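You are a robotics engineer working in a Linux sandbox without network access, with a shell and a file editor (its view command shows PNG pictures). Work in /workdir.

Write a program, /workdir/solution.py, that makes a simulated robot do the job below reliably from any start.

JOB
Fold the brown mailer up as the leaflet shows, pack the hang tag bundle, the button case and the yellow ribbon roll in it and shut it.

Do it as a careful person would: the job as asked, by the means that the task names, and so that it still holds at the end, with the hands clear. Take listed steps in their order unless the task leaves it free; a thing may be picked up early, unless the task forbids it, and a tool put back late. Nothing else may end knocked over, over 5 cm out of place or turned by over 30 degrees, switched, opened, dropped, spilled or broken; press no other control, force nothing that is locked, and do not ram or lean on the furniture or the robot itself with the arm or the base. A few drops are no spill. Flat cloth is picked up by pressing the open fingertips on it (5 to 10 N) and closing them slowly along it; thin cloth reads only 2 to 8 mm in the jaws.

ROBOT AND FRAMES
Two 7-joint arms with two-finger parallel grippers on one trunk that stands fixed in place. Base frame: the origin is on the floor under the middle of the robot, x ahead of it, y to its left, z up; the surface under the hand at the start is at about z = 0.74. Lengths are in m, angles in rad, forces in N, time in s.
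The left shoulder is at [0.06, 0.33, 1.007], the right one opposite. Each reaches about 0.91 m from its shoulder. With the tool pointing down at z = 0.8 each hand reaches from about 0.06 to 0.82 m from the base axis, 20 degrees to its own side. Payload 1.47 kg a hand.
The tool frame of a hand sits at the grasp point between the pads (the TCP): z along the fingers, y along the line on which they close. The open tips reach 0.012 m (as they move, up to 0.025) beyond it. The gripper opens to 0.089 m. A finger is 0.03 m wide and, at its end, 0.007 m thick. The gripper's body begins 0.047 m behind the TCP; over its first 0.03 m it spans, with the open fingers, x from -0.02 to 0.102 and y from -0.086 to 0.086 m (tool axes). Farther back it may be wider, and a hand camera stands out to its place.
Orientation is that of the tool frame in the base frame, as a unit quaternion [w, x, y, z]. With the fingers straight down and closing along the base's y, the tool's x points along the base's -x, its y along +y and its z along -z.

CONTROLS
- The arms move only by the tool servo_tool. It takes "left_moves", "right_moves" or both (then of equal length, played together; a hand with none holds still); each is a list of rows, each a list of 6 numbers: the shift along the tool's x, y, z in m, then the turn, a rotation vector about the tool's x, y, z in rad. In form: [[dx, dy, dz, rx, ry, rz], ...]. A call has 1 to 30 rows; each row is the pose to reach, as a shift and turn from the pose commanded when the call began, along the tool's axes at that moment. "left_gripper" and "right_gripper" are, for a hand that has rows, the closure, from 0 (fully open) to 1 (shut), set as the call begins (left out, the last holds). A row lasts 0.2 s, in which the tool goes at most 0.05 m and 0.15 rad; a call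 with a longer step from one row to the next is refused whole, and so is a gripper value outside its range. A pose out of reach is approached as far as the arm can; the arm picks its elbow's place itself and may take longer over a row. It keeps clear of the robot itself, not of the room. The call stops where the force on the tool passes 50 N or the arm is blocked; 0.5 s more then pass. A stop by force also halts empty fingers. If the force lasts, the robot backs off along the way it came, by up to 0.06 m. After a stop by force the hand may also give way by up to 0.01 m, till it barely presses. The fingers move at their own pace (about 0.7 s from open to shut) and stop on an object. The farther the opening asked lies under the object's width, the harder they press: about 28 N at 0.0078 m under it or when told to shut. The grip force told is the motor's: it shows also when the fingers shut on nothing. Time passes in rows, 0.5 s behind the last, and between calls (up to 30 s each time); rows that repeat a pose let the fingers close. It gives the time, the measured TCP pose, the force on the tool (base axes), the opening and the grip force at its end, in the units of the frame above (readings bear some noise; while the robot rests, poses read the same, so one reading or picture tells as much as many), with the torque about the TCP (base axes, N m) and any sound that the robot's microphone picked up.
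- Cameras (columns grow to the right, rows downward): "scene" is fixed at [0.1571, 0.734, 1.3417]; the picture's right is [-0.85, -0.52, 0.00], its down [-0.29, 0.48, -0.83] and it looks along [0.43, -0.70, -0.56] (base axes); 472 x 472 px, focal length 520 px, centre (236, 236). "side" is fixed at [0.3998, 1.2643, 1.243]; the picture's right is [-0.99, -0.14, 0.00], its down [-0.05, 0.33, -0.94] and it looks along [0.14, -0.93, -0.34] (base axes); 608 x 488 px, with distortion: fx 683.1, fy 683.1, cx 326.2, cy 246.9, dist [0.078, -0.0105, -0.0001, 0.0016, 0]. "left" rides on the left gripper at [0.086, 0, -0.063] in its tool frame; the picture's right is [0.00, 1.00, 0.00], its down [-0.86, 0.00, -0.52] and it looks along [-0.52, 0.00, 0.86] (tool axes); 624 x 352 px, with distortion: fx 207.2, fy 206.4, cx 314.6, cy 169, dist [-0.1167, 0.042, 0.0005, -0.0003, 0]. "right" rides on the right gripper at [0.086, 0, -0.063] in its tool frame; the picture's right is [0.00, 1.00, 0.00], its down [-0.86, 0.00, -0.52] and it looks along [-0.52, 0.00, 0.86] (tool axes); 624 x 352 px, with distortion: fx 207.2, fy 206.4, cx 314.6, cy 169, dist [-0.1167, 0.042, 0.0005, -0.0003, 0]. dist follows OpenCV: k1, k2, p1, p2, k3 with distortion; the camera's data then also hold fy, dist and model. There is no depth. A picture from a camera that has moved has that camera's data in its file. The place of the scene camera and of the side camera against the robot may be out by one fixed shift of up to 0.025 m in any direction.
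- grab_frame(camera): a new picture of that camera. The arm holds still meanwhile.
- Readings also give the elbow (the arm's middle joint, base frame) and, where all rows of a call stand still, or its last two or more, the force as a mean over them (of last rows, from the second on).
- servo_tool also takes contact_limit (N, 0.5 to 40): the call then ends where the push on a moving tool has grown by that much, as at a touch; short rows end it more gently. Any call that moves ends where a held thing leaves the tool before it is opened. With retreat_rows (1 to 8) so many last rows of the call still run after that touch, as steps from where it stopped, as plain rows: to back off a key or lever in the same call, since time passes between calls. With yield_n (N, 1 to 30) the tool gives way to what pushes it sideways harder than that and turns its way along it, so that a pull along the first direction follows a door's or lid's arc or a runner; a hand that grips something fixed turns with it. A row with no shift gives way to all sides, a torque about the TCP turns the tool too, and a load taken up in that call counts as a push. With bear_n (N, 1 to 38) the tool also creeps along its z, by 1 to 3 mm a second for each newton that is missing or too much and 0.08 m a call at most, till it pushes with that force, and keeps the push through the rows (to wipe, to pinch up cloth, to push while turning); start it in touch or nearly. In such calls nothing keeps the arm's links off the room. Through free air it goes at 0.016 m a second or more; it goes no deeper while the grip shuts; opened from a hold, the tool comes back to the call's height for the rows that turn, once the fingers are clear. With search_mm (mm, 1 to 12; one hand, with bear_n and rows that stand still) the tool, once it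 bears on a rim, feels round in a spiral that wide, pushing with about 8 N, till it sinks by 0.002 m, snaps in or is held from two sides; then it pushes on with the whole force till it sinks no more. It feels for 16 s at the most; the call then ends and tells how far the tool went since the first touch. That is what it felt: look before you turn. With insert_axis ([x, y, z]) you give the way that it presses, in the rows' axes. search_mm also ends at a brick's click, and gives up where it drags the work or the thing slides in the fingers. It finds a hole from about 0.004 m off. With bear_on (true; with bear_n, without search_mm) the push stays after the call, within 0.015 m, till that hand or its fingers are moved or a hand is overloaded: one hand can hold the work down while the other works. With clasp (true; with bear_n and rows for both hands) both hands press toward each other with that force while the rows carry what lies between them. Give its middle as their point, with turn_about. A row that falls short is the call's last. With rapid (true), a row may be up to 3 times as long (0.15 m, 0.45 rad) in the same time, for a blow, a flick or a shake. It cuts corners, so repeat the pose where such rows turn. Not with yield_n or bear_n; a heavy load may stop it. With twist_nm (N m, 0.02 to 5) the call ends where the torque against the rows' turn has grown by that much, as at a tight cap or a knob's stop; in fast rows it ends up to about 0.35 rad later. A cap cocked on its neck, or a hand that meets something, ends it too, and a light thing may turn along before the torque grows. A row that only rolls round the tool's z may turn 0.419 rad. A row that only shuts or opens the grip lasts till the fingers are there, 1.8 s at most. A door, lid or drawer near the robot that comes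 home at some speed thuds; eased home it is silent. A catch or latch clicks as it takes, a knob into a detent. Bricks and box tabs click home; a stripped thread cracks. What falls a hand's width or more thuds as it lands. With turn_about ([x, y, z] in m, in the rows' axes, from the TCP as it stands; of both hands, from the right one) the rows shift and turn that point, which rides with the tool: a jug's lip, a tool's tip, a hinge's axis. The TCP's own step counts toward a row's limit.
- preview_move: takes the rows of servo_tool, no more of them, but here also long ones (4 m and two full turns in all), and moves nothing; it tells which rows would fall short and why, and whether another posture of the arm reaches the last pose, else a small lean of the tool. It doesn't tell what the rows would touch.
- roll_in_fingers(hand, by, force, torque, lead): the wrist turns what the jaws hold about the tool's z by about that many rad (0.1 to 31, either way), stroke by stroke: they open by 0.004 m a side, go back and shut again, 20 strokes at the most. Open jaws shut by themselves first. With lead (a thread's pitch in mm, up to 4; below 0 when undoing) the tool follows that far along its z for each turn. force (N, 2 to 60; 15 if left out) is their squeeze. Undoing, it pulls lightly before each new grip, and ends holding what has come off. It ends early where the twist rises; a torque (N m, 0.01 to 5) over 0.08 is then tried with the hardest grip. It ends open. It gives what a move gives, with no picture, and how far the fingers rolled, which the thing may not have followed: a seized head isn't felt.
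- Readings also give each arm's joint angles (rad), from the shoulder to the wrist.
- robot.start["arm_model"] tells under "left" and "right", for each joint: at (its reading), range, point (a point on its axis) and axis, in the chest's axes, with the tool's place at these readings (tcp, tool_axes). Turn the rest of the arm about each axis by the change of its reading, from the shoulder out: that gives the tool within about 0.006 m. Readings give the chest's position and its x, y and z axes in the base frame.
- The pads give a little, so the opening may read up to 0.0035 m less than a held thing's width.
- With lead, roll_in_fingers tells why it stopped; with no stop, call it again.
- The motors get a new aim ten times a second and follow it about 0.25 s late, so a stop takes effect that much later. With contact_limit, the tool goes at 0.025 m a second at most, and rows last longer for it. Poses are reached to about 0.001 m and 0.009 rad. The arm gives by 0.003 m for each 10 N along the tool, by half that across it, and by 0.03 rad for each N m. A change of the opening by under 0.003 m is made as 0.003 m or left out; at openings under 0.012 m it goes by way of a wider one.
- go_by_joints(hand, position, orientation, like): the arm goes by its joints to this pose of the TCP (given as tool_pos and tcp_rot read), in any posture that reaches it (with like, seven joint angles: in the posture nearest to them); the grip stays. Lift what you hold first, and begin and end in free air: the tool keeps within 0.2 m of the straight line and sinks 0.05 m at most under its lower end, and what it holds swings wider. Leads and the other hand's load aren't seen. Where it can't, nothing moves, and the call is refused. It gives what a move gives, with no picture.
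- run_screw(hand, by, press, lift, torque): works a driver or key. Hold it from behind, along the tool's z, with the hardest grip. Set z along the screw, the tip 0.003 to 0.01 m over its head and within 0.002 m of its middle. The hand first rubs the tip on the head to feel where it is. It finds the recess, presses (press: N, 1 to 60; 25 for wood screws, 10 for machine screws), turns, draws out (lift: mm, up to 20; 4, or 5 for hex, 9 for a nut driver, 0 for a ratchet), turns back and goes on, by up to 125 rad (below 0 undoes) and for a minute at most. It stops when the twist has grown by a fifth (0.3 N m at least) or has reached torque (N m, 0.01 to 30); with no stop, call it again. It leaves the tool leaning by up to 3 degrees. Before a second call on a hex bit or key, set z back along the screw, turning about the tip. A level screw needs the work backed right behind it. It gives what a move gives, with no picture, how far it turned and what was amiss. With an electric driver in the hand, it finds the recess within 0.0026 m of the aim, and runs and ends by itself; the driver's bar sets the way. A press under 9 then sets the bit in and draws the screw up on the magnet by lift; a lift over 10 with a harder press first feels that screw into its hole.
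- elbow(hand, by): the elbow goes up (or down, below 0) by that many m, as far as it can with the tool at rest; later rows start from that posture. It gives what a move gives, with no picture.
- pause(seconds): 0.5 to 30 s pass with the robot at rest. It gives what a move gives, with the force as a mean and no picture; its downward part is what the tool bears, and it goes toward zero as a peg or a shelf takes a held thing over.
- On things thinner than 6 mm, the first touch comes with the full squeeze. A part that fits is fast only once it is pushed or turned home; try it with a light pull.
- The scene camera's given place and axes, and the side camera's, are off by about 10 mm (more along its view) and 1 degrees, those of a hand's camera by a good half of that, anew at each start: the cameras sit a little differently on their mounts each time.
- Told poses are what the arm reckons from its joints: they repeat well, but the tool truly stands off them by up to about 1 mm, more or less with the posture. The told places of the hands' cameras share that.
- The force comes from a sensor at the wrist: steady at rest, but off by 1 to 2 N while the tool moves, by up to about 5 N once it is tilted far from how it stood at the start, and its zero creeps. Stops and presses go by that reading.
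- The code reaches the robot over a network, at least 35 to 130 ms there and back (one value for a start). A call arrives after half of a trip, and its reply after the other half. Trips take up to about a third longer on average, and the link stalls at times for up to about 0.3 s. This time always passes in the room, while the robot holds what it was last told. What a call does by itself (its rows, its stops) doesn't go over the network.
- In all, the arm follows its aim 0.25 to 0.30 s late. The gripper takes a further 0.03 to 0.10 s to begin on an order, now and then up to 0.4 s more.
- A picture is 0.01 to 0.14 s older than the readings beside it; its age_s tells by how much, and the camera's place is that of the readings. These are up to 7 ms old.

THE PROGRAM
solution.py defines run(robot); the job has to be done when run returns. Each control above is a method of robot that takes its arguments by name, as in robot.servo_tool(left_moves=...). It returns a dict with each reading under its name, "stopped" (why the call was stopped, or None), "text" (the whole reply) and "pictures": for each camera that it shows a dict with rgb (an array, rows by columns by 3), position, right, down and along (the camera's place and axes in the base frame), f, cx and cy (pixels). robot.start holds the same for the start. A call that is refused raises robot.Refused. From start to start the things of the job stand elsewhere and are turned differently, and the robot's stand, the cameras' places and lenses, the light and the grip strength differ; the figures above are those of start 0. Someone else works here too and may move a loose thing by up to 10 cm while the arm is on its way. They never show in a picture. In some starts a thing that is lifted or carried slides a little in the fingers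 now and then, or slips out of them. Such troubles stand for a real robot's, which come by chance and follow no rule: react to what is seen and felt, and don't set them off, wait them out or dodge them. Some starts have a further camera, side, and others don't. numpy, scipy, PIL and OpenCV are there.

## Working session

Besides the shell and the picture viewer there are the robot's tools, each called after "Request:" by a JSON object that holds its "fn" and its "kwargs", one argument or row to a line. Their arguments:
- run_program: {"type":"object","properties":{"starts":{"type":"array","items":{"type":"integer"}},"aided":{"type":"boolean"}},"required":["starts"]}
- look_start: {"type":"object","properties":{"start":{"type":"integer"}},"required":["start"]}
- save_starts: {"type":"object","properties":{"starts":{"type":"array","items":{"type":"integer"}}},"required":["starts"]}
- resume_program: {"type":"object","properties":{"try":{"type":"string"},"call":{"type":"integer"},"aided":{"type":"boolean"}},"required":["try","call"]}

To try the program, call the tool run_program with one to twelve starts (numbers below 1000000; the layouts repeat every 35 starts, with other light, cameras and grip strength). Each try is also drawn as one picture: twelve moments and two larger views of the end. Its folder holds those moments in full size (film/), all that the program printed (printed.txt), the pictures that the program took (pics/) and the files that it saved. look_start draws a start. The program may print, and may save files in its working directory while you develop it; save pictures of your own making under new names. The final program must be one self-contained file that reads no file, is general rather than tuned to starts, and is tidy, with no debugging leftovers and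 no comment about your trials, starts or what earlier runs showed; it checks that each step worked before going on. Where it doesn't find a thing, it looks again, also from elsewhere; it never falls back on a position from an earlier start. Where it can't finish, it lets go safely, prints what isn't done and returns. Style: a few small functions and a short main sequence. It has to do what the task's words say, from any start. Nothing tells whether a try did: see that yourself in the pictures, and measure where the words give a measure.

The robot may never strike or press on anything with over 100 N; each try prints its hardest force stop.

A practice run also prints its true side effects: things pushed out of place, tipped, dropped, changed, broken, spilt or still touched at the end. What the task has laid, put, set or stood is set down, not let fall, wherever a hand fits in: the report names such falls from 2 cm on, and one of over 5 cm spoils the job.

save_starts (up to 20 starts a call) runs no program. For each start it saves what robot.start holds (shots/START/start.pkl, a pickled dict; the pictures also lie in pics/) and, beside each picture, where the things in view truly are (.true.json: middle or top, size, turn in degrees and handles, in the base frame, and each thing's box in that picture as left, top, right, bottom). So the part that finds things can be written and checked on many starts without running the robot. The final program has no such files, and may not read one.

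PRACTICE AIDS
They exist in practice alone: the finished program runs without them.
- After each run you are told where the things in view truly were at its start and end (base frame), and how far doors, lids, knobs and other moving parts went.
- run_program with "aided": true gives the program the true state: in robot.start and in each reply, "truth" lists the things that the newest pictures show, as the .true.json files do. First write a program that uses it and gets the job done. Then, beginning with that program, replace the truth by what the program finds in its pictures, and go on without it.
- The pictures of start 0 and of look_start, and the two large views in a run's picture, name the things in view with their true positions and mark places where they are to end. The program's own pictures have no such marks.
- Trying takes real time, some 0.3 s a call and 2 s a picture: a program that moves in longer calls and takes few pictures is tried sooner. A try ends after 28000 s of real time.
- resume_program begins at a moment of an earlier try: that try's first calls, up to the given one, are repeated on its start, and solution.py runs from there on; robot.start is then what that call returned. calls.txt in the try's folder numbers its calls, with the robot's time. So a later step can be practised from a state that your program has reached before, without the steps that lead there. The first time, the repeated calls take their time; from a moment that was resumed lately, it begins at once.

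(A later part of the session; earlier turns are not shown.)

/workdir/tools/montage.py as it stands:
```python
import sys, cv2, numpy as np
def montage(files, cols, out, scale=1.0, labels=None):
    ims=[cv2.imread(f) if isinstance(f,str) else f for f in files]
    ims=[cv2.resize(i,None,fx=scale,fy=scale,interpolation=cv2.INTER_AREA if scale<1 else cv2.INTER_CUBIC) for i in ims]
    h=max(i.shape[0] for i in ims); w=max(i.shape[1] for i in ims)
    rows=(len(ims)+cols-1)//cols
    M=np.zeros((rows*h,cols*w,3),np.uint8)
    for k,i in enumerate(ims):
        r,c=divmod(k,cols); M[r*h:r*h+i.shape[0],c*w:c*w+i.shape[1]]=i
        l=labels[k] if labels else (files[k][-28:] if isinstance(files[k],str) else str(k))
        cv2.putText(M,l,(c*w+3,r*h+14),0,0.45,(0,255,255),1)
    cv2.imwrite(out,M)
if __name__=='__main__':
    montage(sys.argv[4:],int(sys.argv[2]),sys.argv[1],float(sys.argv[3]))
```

View /workdir/view/a.png

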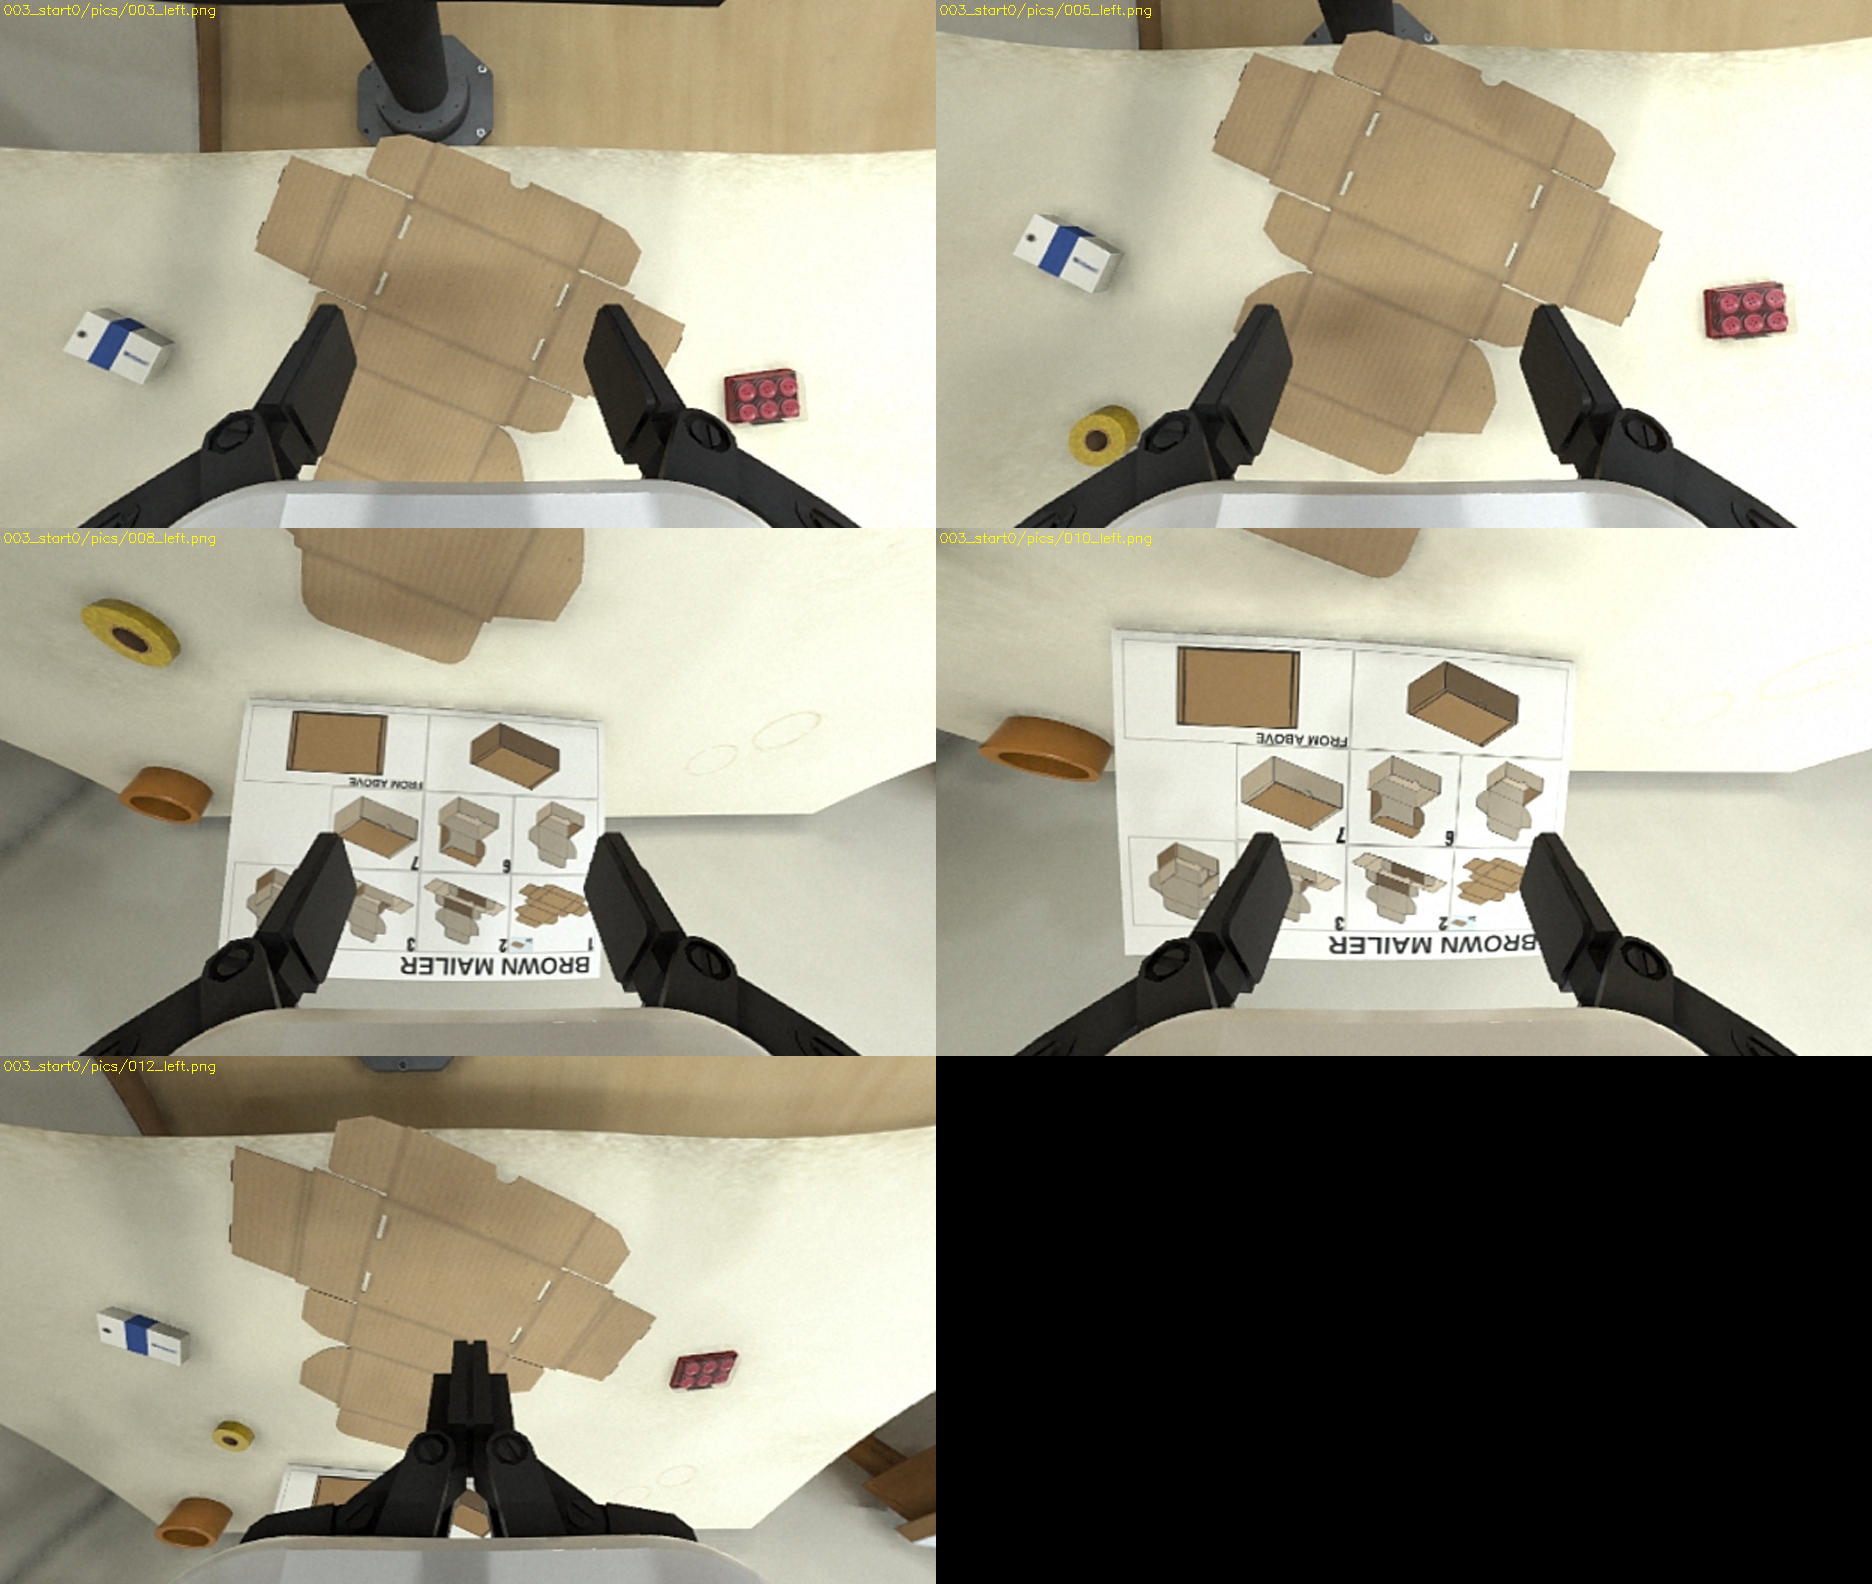

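View /workdir/view/b.png

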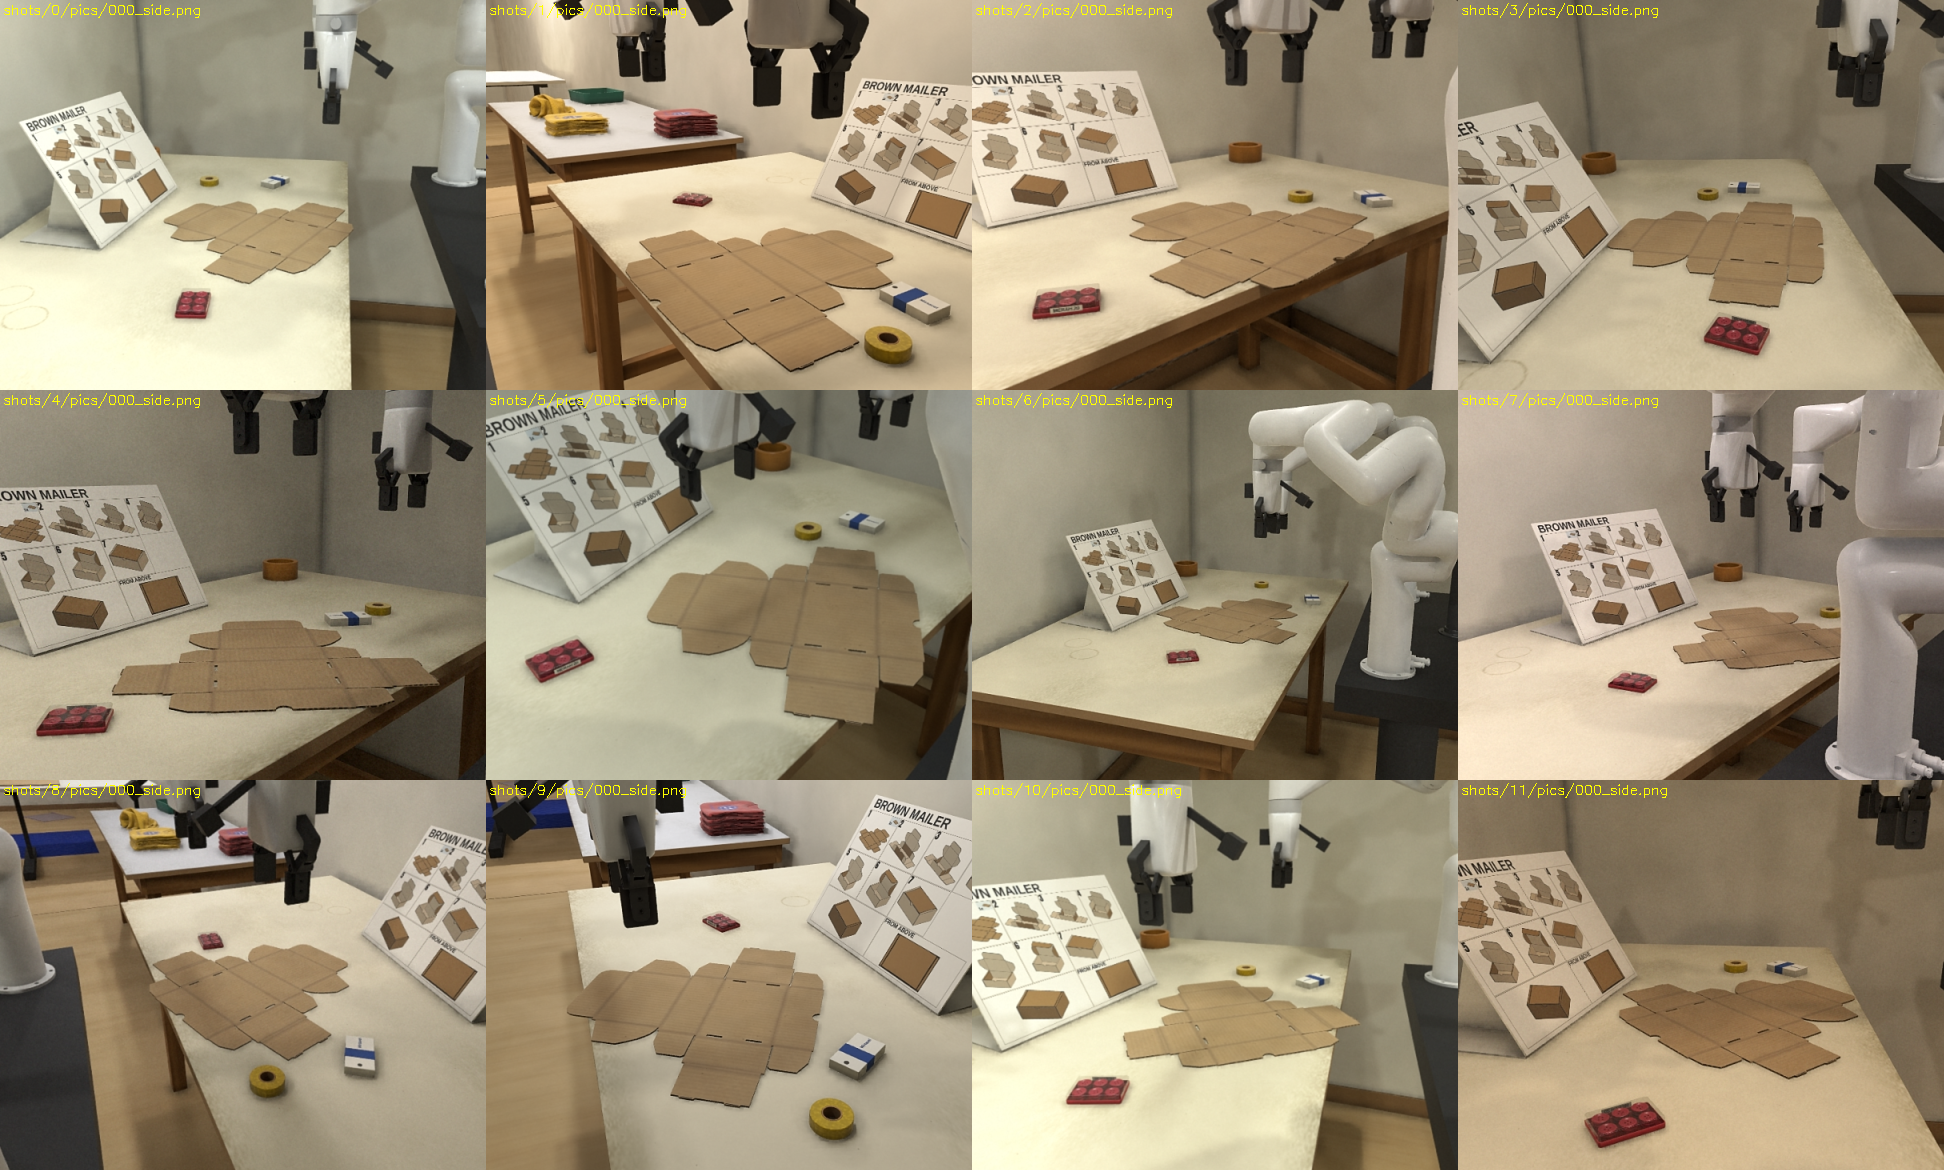

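```bash
cd /workdir; cat > tools/geo.py <<'E'
import json,numpy as np,cv2
def cam(path):
    c=json.load(open(path+'.json')); c={k:(np.array(v) if isinstance(v,list) else v) for k,v in c.items()}
    c['rgb']=cv2.imread(path+'.png')[:,:,::-1]; return c
def K(c): return np.array([[c['f'],0,c['cx']],[0,c.get('fy',c['f']),c['cy']],[0,0,1.]])
def ray(c,uv):
    uv=np.array(uv,float).reshape(-1,1,2)
    n=cv2.undistortPointsIter(uv,K(c),np.array(c.get('dist',np.zeros(5)),float),None,None,(3,50,1e-9)).reshape(-1,2)
    return n[:,:1]*c['right']+n[:,1:]*c['down']+c['along']
def onplane(c,uv,z):
    d=ray(c,uv); return c['position']+d*((z-c['position'][2])/d[:,2:])
def project(c,P):
    P=np.asarray(P,float)-c['position']
    z=P@c['along']; x=P@c['right']/z; y=P@c['down']/z
    k=c.get('dist',np.zeros(5)); r=x*x+y*y; g=1+k[0]*r+k[1]*r*r+k[4]*r**3
    xd=x*g+2*k[2]*x*y+k[3]*(r+2*x*x); yd=y*g+k[2]*(r+2*y*y)+2*k[3]*x*y
    return np.stack([c['f']*xd+c['cx'],c.get('fy',c['f'])*yd+c['cy']],-1)
def tri(cs,uvs):
    A=np.zeros((3,3));b=np.zeros(3)
    for c,uv in zip(cs,uvs):
        d=ray(c,uv)[0]; d/=np.linalg.norm(d); M=np.eye(3)-np.outer(d,d); A+=M; b+=M@c['position']
    return np.linalg.solve(A,b)
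E
python3 - <<'E'
import sys; sys.path.insert(0,'tools')
from geo import *
import glob,collections
a=cam('runs/003_start0/pics/008_left'); b=cam('runs/003_start0/pics/010_left')
for u,v in [((247,699-528),(1114-936,630-528)),((603,722-528),(1575-936,662-528)),((218,965-528),(1126-936,953-528)),((330,787-528),(1237-936,743-528)),((420,873-528),(1347-936,845-528))]:
    print(tri([a,b],[np.array(u)/1.5,np.array(v)/1.5]).round(3))
D=collections.defaultdict(list)
for s in range(35):
    T={}
    for f in glob.glob(f'shots/{s}/pics/*.true.json'):
        for t in json.load(open(f))['things']: T[t['name']]=t
    m=T['brown mailer']; y=np.radians(m['yaw']); Rm=np.array([[np.cos(y),np.sin(y),0],[-np.sin(y),np.cos(y),0],[0,0,1]])
    for n,t in T.items():
        if 'pivot' in t:
            f=lambda p:Rm@(np.array(p)-m['centre'])
            D[n].append(np.r_[f(t['centre']),f(t['pivot']),Rm@t['axis'],f(t['handles'][0]) if 'handles' in t else [0,0,0],t['shut_open']])
        if n.endswith('inside'): D[n].append(Rm@(np.array(t['top'])-m['centre']))
np.set_printoptions(suppress=True,linewidth=200,precision=1)
for n in sorted(D): 
    v=np.mean(D[n],0); print(n[13:].ljust(18),'c',v[:3]*1e3,'piv',v[3:6]*1e3,v[6:9],'h',v[9:12]*1e3,v[12:])
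E
```

```text
[ 0.853 -0.157  0.723]
[0.881 0.274 0.739]
[ 0.966 -0.138  0.994]
[ 0.936 -0.061  0.796]
[0.962 0.058 0.895]
back wall          c [-0.  90.8  0. ] piv [-0.1 59.   0. ] [1. 0. 0.] h [0. 0. 0.] [90.  0.]
front wall         c [ -0.1 -90.3   0. ] piv [ -0. -59.   0.] [-1.  0.  0.] h [0. 0. 0.] [90.  0.]
inside             c [0.  4.1 2. ] piv [] [] h [] []
left back ear      c [-116.2   89.1    0. ] piv [-89.9  91.3   0. ] [0. 1. 0.] h [-136.9   85.2    0. ] [90.  0.]
left front ear     c [-116.1  -89.2    0. ] piv [-89.9 -91.3   0. ] [-0.  1.  0.] h [-136.8  -85.2    0. ] [90.  0.]
left inner wall    c [-194.2    0.     0. ] piv [-163.    0.    0.] [0. 1. 0.] h [-217.4    0.     0. ] [90.  0.]
left lid wing      c [-105.2  180.2    0. ] piv [-81.9 177.8   0. ] [0. 1. 0.] h [-127.9  192.3    0. ] [90.  0.]
left outer wall    c [-125.    -0.1    0. ] piv [-93.3   0.1   0. ] [0. 1. 0.] h [0. 0. 0.] [90.  0.]
left wall top      c [-159.9    0.1    0. ] piv [-156.3    0.1    0. ] [0. 1. 0.] h [0. 0. 0.] [90.  0.]
lid                c [ -0.1 179.4   0. ] piv [  0.  122.1   0. ] [1. 0. 0.] h [0. 0. 0.] [90.  0.]
right back ear     c [116.2  89.2   0. ] piv [89.8 91.3  0. ] [ 0. -1.  0.] h [136.9  85.4   0. ] [90.  0.]
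right front ear    c [116.2 -89.2   0. ] piv [ 90.  -91.3   0. ] [ 0. -1.  0.] h [136.9 -85.2   0. ] [90.  0.]
right inner wall   c [194.1  -0.1   0. ] piv [163.   -0.1   0. ] [-0. -1.  0.] h [217.4   0.    0. ] [90.  0.]
right lid wing     c [105.1 180.3   0. ] piv [ 81.8 177.9   0. ] [ 0. -1.  0.] h [127.9 192.5   0. ] [90.  0.]
right outer wall   c [124.9   0.1   0. ] piv [93.3  0.2  0. ] [ 0. -1.  0.] h [0. 0. 0.] [90.  0.]
right wall top     c [159.9   0.2   0. ] piv [156.3   0.1   0. ] [ 0. -1.  0.] h [0. 0. 0.] [90.  0.]
tuck flap          c [ -0.  264.6   0. ] piv [  0.1 236.5   0. ] [1. 0. 0.] h [  0.  284.6   0. ] [90.  0.]
```

```bash
cd /workdir; pip list 2>/dev/null | head -30; cat > solution.py <<'E'
import numpy as np
from scipy.spatial.transform import Rotation as R
def q2R(q): return R.from_quat([q[1],q[2],q[3],q[0]])
def rows(p0,R0,p1,R1):
    d=R0.inv().apply(p1-p0); w=(R0.inv()*R1).as_rotvec()
    n=int(max(np.linalg.norm(d)/0.045,np.linalg.norm(w)/0.14))+1
    return [list(d*k/n)+list(w*k/n) for k in range(1,n+1)]
def run(robot):
    s=robot.start
    st={h:(np.array(s[h+'_tool_pos']),q2R(s[h+'_tcp_rot'])) for h in('left','right')}
    def mv(h,p,Rr,**k):
        r=robot.servo_tool(**{h+'_moves':rows(*st[h],np.array(p),Rr)},**k)
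        st[h]=(np.array(p),Rr)
        if 'reach' in r['text']: print('short',p); st[h]=(np.array(r[h+'_tool_pos']),q2R(r[h+'_tcp_rot']))
        return r
    D=q2R([0,0,1,0])
    mv('right',[0.4,-0.35,1.05],D)
    for y in (0.19,0.0):
        mv('left',[0.85,y,1.02],R.from_euler('y',-0.6)*D)
        mv('left',[0.93,y,0.965],R.from_euler('y',-0.6)*D)
        robot.grab_frame(camera='left')
    for y in (0.0,0.16):
        mv('left',[0.885,y,0.89],R.from_euler('y',-0.6)*D)
        robot.grab_frame(camera='left')
    mv('left',[0.5,0.15,0.95],D, left_gripper=1)
    for p in [(0.5,0.3,0.82),(0.42,0.0,0.82),(0.52,0.15,0.82),(0.66,0.1,0.82),(0.7,0.0,0.82)]:
        mv('left',p,R.from_euler('y',0.2)*D, left_gripper=0)
        robot.grab_frame(camera='left')
E
```

```text
(no output)
```

Request:
{"fn": "run_program", "kwargs": {
  "starts": [0]
}}

```text
start 0: the program ran to its end; ended at 22 s after 22 calls; force stops 0; side effects: none; picture: runs/004_start0/film.png
truly, at the start (base frame, m): brown mailer middle [0.51, 0.151, 0.741], turned -113.0 degrees; hang tag bundle middle [0.571, -0.22, 0.748], turned 61.0 degrees; brown mailer inside top [0.514, 0.15, 0.743], turned -113.0 degrees; button case middle [0.631, 0.47, 0.748], turned 97.0 degrees; yellow ribbon roll middle [0.761, -0.196, 0.748], turned -1.0 degrees; brown mailer front wall middle [0.427, 0.187, 0.741], turned to 0.0 degrees (shut 90.0, open 0.0); brown mailer left front ear middle [0.474, 0.293, 0.741], turned to -0.0 degrees (shut 90.0, open 0.0); brown mailer right front ear middle [0.382, 0.08, 0.741], turned to -0.0 degrees (shut 90.0, open 0.0); brown mailer right inner wall middle [0.433, -0.027, 0.741], turned to 0.0 degrees (shut 90.0, open 0.0); brown mailer left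 outer wall middle [0.559, 0.266, 0.741], turned to -0.0 degrees (shut 90.0, open 0.0); brown mailer right wall top middle [0.447, 0.005, 0.741], turned to 0.0 degrees (shut 90.0, open 0.0); brown mailer right outer wall middle [0.46, 0.037, 0.741], turned to -0.0 degrees (shut 90.0, open 0.0); brown mailer left wall top middle [0.573, 0.298, 0.741], turned to 0.0 degrees (shut 90.0, open 0.0); brown mailer back wall middle [0.593, 0.116, 0.741], turned to -0.0 degrees (shut 90.0, open 0.0); brown mailer right back ear middle [0.546, 0.01, 0.741], turned to 0.0 degrees (shut 90.0, open 0.0); brown mailer left inner wall middle [0.587, 0.33, 0.741], turned to 0.0 degrees (shut 90.0, open 0.0)
truly, at the end (base frame, m): brown mailer middle [0.51, 0.151, 0.741], turned -113.0 degrees; hang tag bundle middle [0.571, -0.22, 0.748], turned 61.0 degrees; brown mailer inside top [0.514, 0.15, 0.743], turned -113.0 degrees; button case middle [0.631, 0.47, 0.748], turned 97.0 degrees; yellow ribbon roll middle [0.761, -0.196, 0.748], turned -1.0 degrees; brown mailer lid middle [0.675, 0.081, 0.741], turned to -0.0 degrees (shut 90.0, open 0.0); brown mailer tuck flap middle [0.753, 0.047, 0.741], turned to -0.0 degrees (shut 90.0, open 0.0); brown mailer right lid wing middle [0.634, -0.016, 0.741], turned to 0.0 degrees (shut 90.0, open 0.0); brown mailer back wall middle [0.593, 0.116, 0.741], turned to -0.0 degrees (shut 90.0, open 0.0); brown mailer left lid wing middle [0.717, 0.177, 0.741], turned to 0.0 degrees (shut 90.0, open 0.0); brown mailer right back ear middle [0.546, 0.01, 0.741], turned to 0.0 degrees (shut 90.0, open 0.0); brown mailer left back ear middle [0.638, 0.223, 0.741], turned to 0.0 degrees (shut 90.0, open 0.0); brown mailer right outer wall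 middle [0.46, 0.037, 0.741], turned to -0.0 degrees (shut 90.0, open 0.0); brown mailer right wall top middle [0.447, 0.005, 0.741], turned to 0.0 degrees (shut 90.0, open 0.0); brown mailer left outer wall middle [0.559, 0.266, 0.741], turned to -0.0 degrees (shut 90.0, open 0.0); brown mailer right inner wall middle [0.433, -0.027, 0.741], turned to 0.0 degrees (shut 90.0, open 0.0)
truly, parts that move: brown mailer front wall turns from 90 (shut) to 0 (open) degrees: 0 at the start, 0 to 0 on the way, 0 at the end; brown mailer left front ear turns from 90 (shut) to 0 (open) degrees: -0 at the start, -0 to -0 on the way, -0 at the end; brown mailer right front ear turns from 90 (shut) to 0 (open) degrees: -0 at the start, -0 to -0 on the way, -0 at the end; brown mailer right inner wall turns from 90 (shut) to 0 (open) degrees: 0 at the start, 0 to 0 on the way, 0 at the end; brown mailer left outer wall turns from 90 (shut) to 0 (open) degrees: -0 at the start, -0 to -0 on the way, -0 at the end; brown mailer right wall top turns from 90 (shut) to 0 (open) degrees: 0 at the start, 0 to 0 on the way, 0 at the end; brown mailer right outer wall turns from 90 (shut) to 0 (open) degrees: -0 at the start, -0 to -0 on the way, -0 at the end; brown mailer left wall top turns from 90 (shut) to 0 (open) degrees: 0 at the start, 0 to 0 on the way, 0 at the end
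short [0.93, 0.19, 0.965]
short [0.85, 0.0, 1.02]
short [0.93, 0.0, 0.965]
short [0.885, 0.0, 0.89]
short (0.7, 0.0, 0.82)
```

```bash
cd /workdir; ls runs/004_start0/pics/*left.png; python3 - <<'E'
import cv2,glob,sys
sys.path.insert(0,'tools')
from montage import montage
f=sorted(glob.glob('runs/004_start0/pics/*left.png'))[1:5]
montage([cv2.imread(i)[::-1,::-1][60:,60:-60] for i in f],2,'view/a.png',1.9)
E
```

```text
runs/004_start0/pics/000_left.png
runs/004_start0/pics/005_left.png
runs/004_start0/pics/008_left.png
runs/004_start0/pics/010_left.png
runs/004_start0/pics/013_left.png
runs/004_start0/pics/016_left.png
runs/004_start0/pics/019_left.png
runs/004_start0/pics/021_left.png
runs/004_start0/pics/023_left.png
runs/004_start0/pics/026_left.png
```

View /workdir/view/a.png

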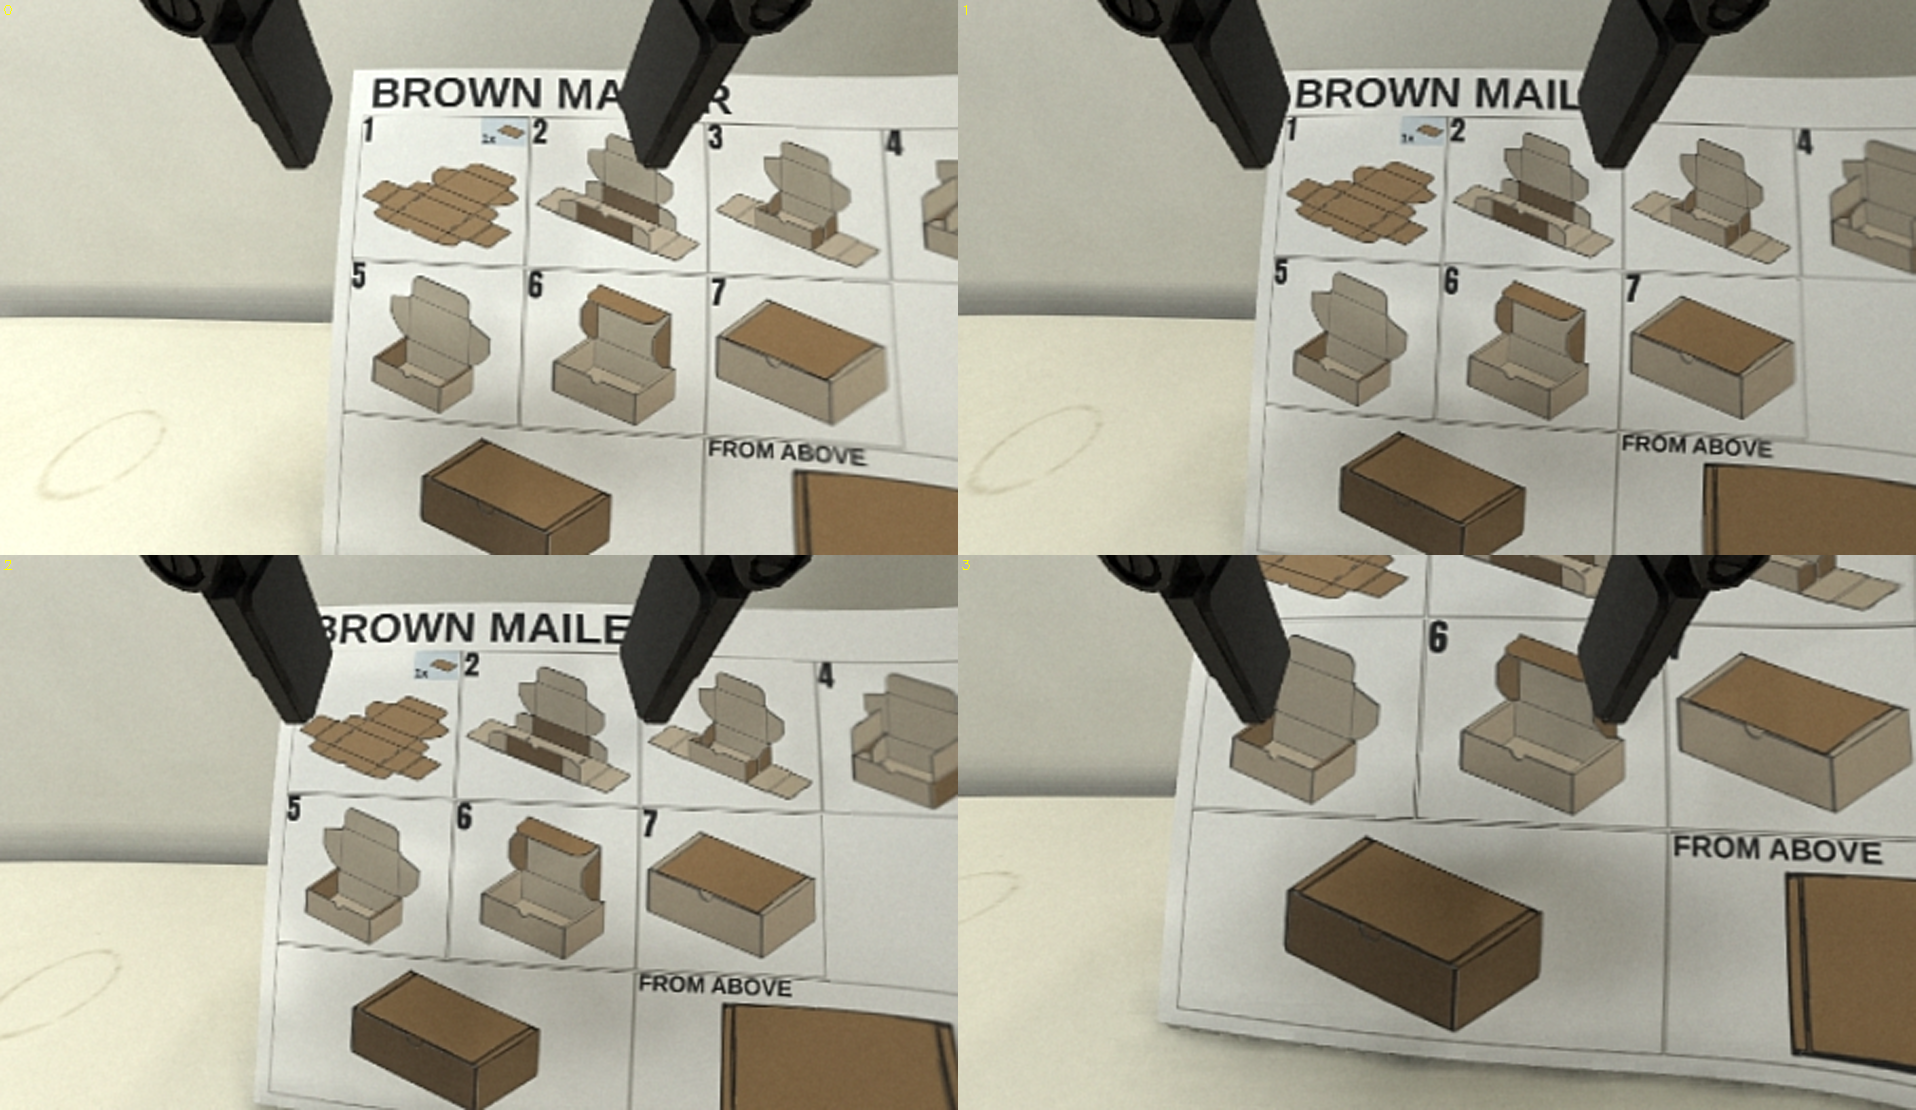

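```bash
cd /workdir; python3 - <<'E'
import sys; sys.path.insert(0,'tools')
from geo import *
from montage import montage
y=np.radians(-113); Rm=np.array([[np.cos(y),np.sin(y),0],[-np.sin(y),np.cos(y),0],[0,0,1]])
S=3.0
def ortho(c,x0,x1,y0,y1):
    X,Y=np.meshgrid(np.arange(x0,x1,1/S),np.arange(y1,y0,-1/S))
    P=np.stack([X,Y,0*X],-1)/1e3@Rm+[0.51,0.151,0.743]
    uv=project(c,P).astype(np.float32)
    im=cv2.remap(np.ascontiguousarray(c['rgb'][:,:,::-1]),uv[...,0],uv[...,1],cv2.INTER_CUBIC)
    for x in range(-240,300,20):
        if x0<x<x1: cv2.putText(im,str(x),(int((x-x0)*S)-10,im.shape[0]-4),0,0.35,(255,0,0),1)
        if y0<x<y1: cv2.putText(im,str(x),(2,int((y1-x)*S)+4),0,0.35,(255,0,0),1)
        for yy in range(-240,320,20): cv2.circle(im,(int((x-x0)*S),int((y1-yy)*S)),1,(255,0,0),-1)
    return im
p='runs/004_start0/pics/'
montage([ortho(cam(p+'016_left'),-240,20,-130,130),ortho(cam(p+'019_left'),-20,240,-130,130),ortho(cam(p+'021_left'),-130,130,-130,130),ortho(cam(p+'023_left'),-150,150,45,305)],2,'view/a.png')
E
```

```text
(no output)
```

View /workdir/view/a.png

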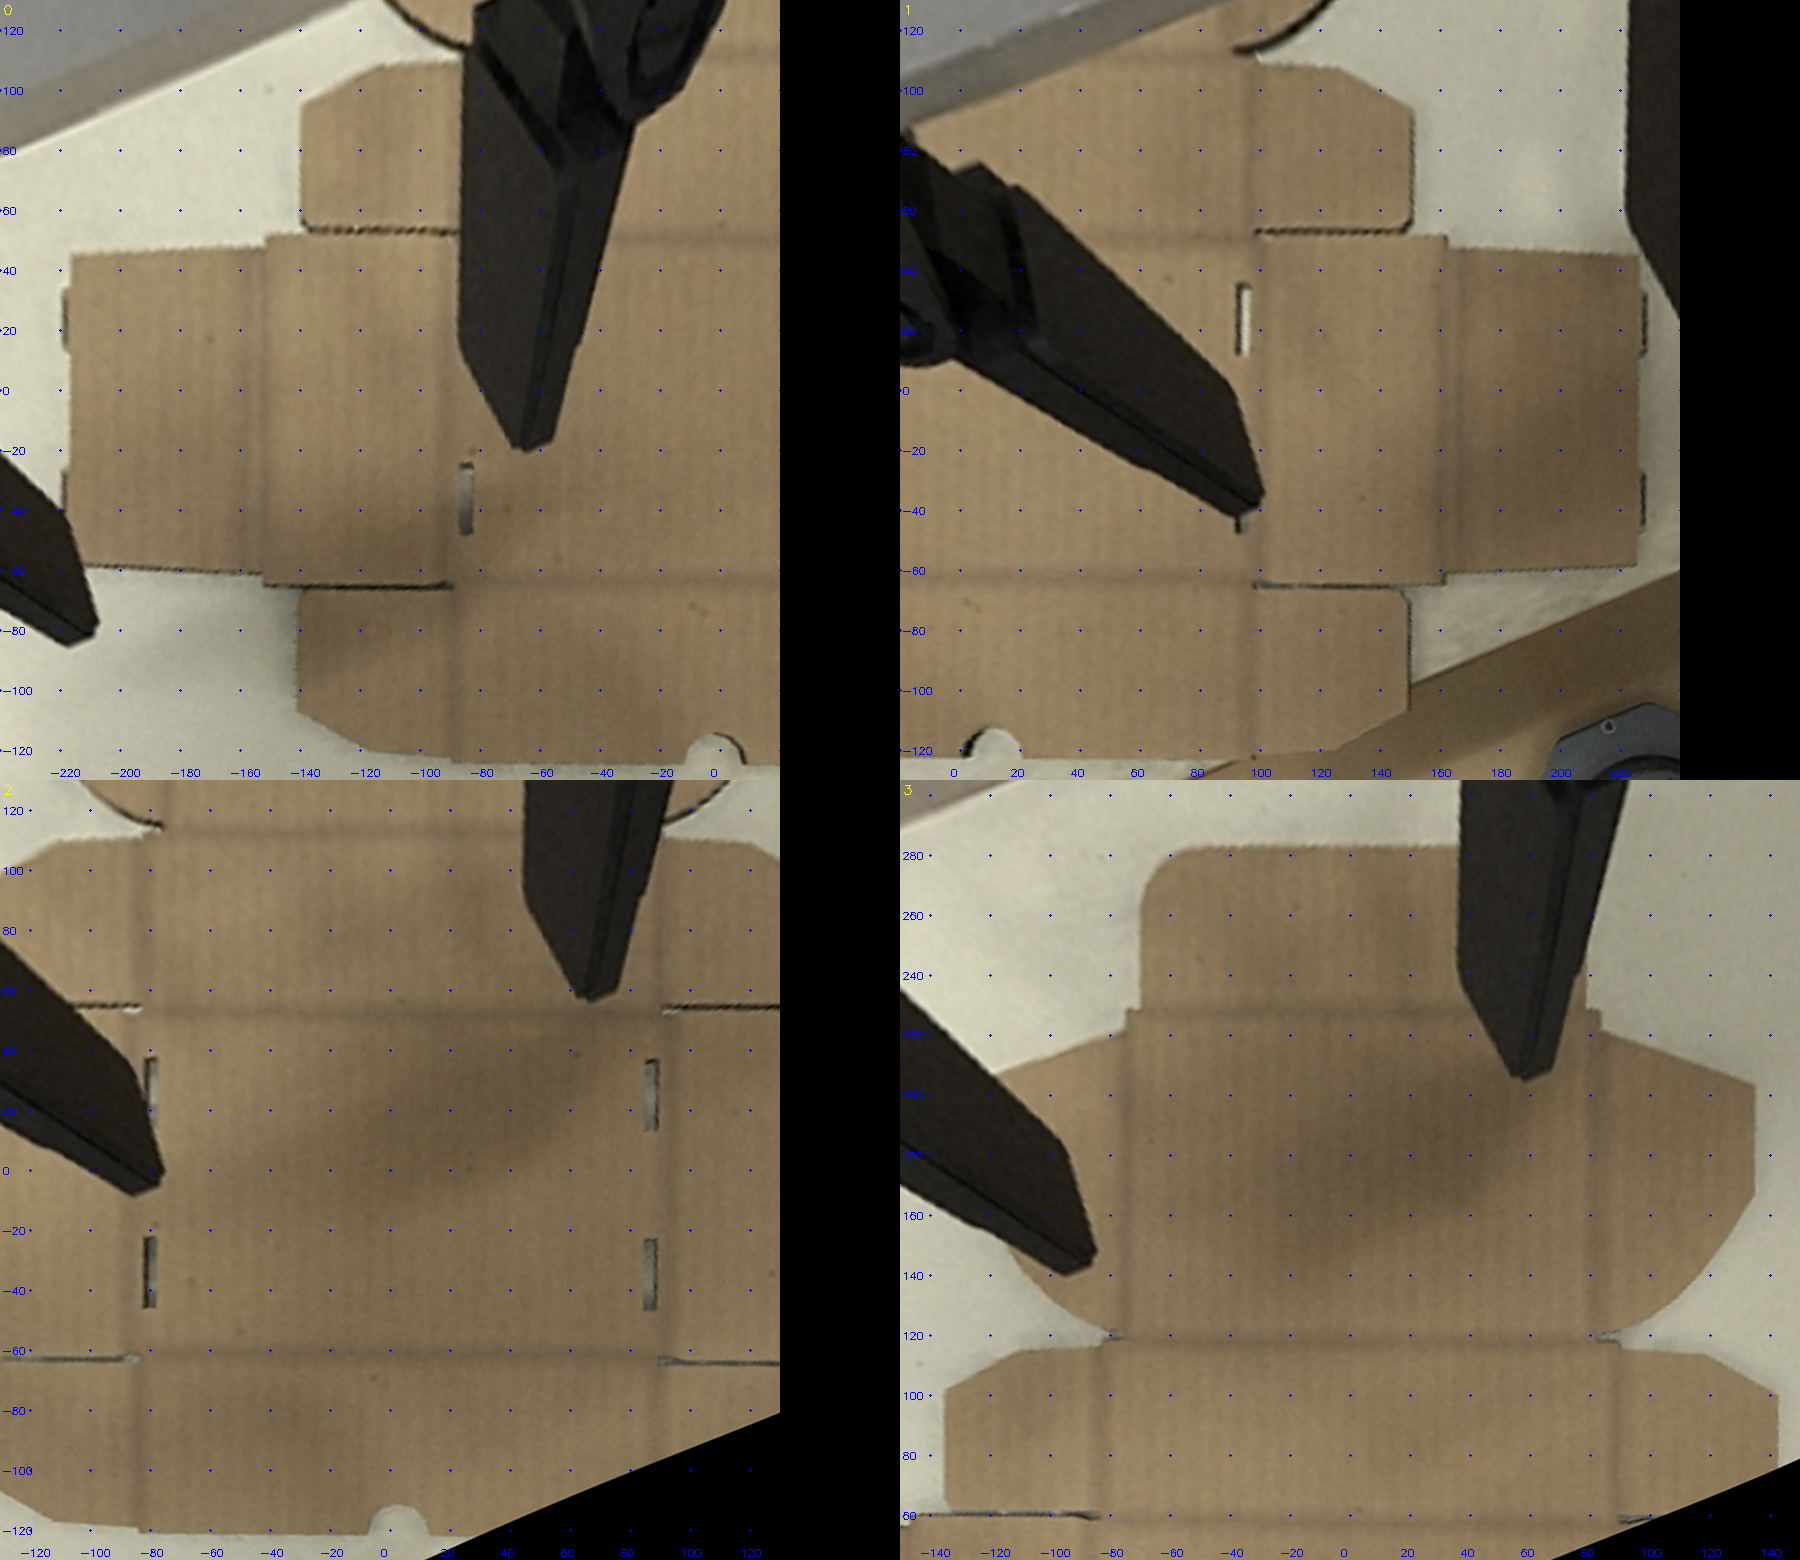

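```bash
cd /workdir; python3 - <<'E'
import sys; sys.path.insert(0,'tools')
from geo import *
from montage import montage
S=230
ims=[]
for s in range(35):
    Y,X=np.meshgrid(np.arange(0.65,-0.6,-1/S),np.arange(1.15,0.15,-1/S))
    P=np.stack([X,Y,0*X+0.742],-1)
    out=np.zeros(X.shape+(3,),np.uint8)
    for n in ('side','scene'):
        c=cam(f'shots/{s}/pics/000_{n}')
        uv=project(c,P).astype(np.float32); h,w=c['rgb'].shape[:2]
        im=cv2.remap(np.ascontiguousarray(c['rgb'][:,:,::-1]),uv[...,0],uv[...,1],cv2.INTER_LINEAR)
        ok=(uv[...,0]>0)&(uv[...,0]<w-1)&(uv[...,1]>0)&(uv[...,1]<h-1)&((P-c['position'])@c['along']>0.1)
        out[ok]=im[ok]
    for x in np.arange(0.2,1.15,0.1):
        for y in np.arange(-0.5,0.65,0.1): cv2.circle(out,(int((0.65-y)*S),int((1.15-x)*S)),1 if abs(y)>0.01 or abs(x-0.4)>0.01 else 3,(255,0,0),-1)
    ims.append(out)
montage(ims,7,'view/a.png')
E
```

```text
(no output)
```

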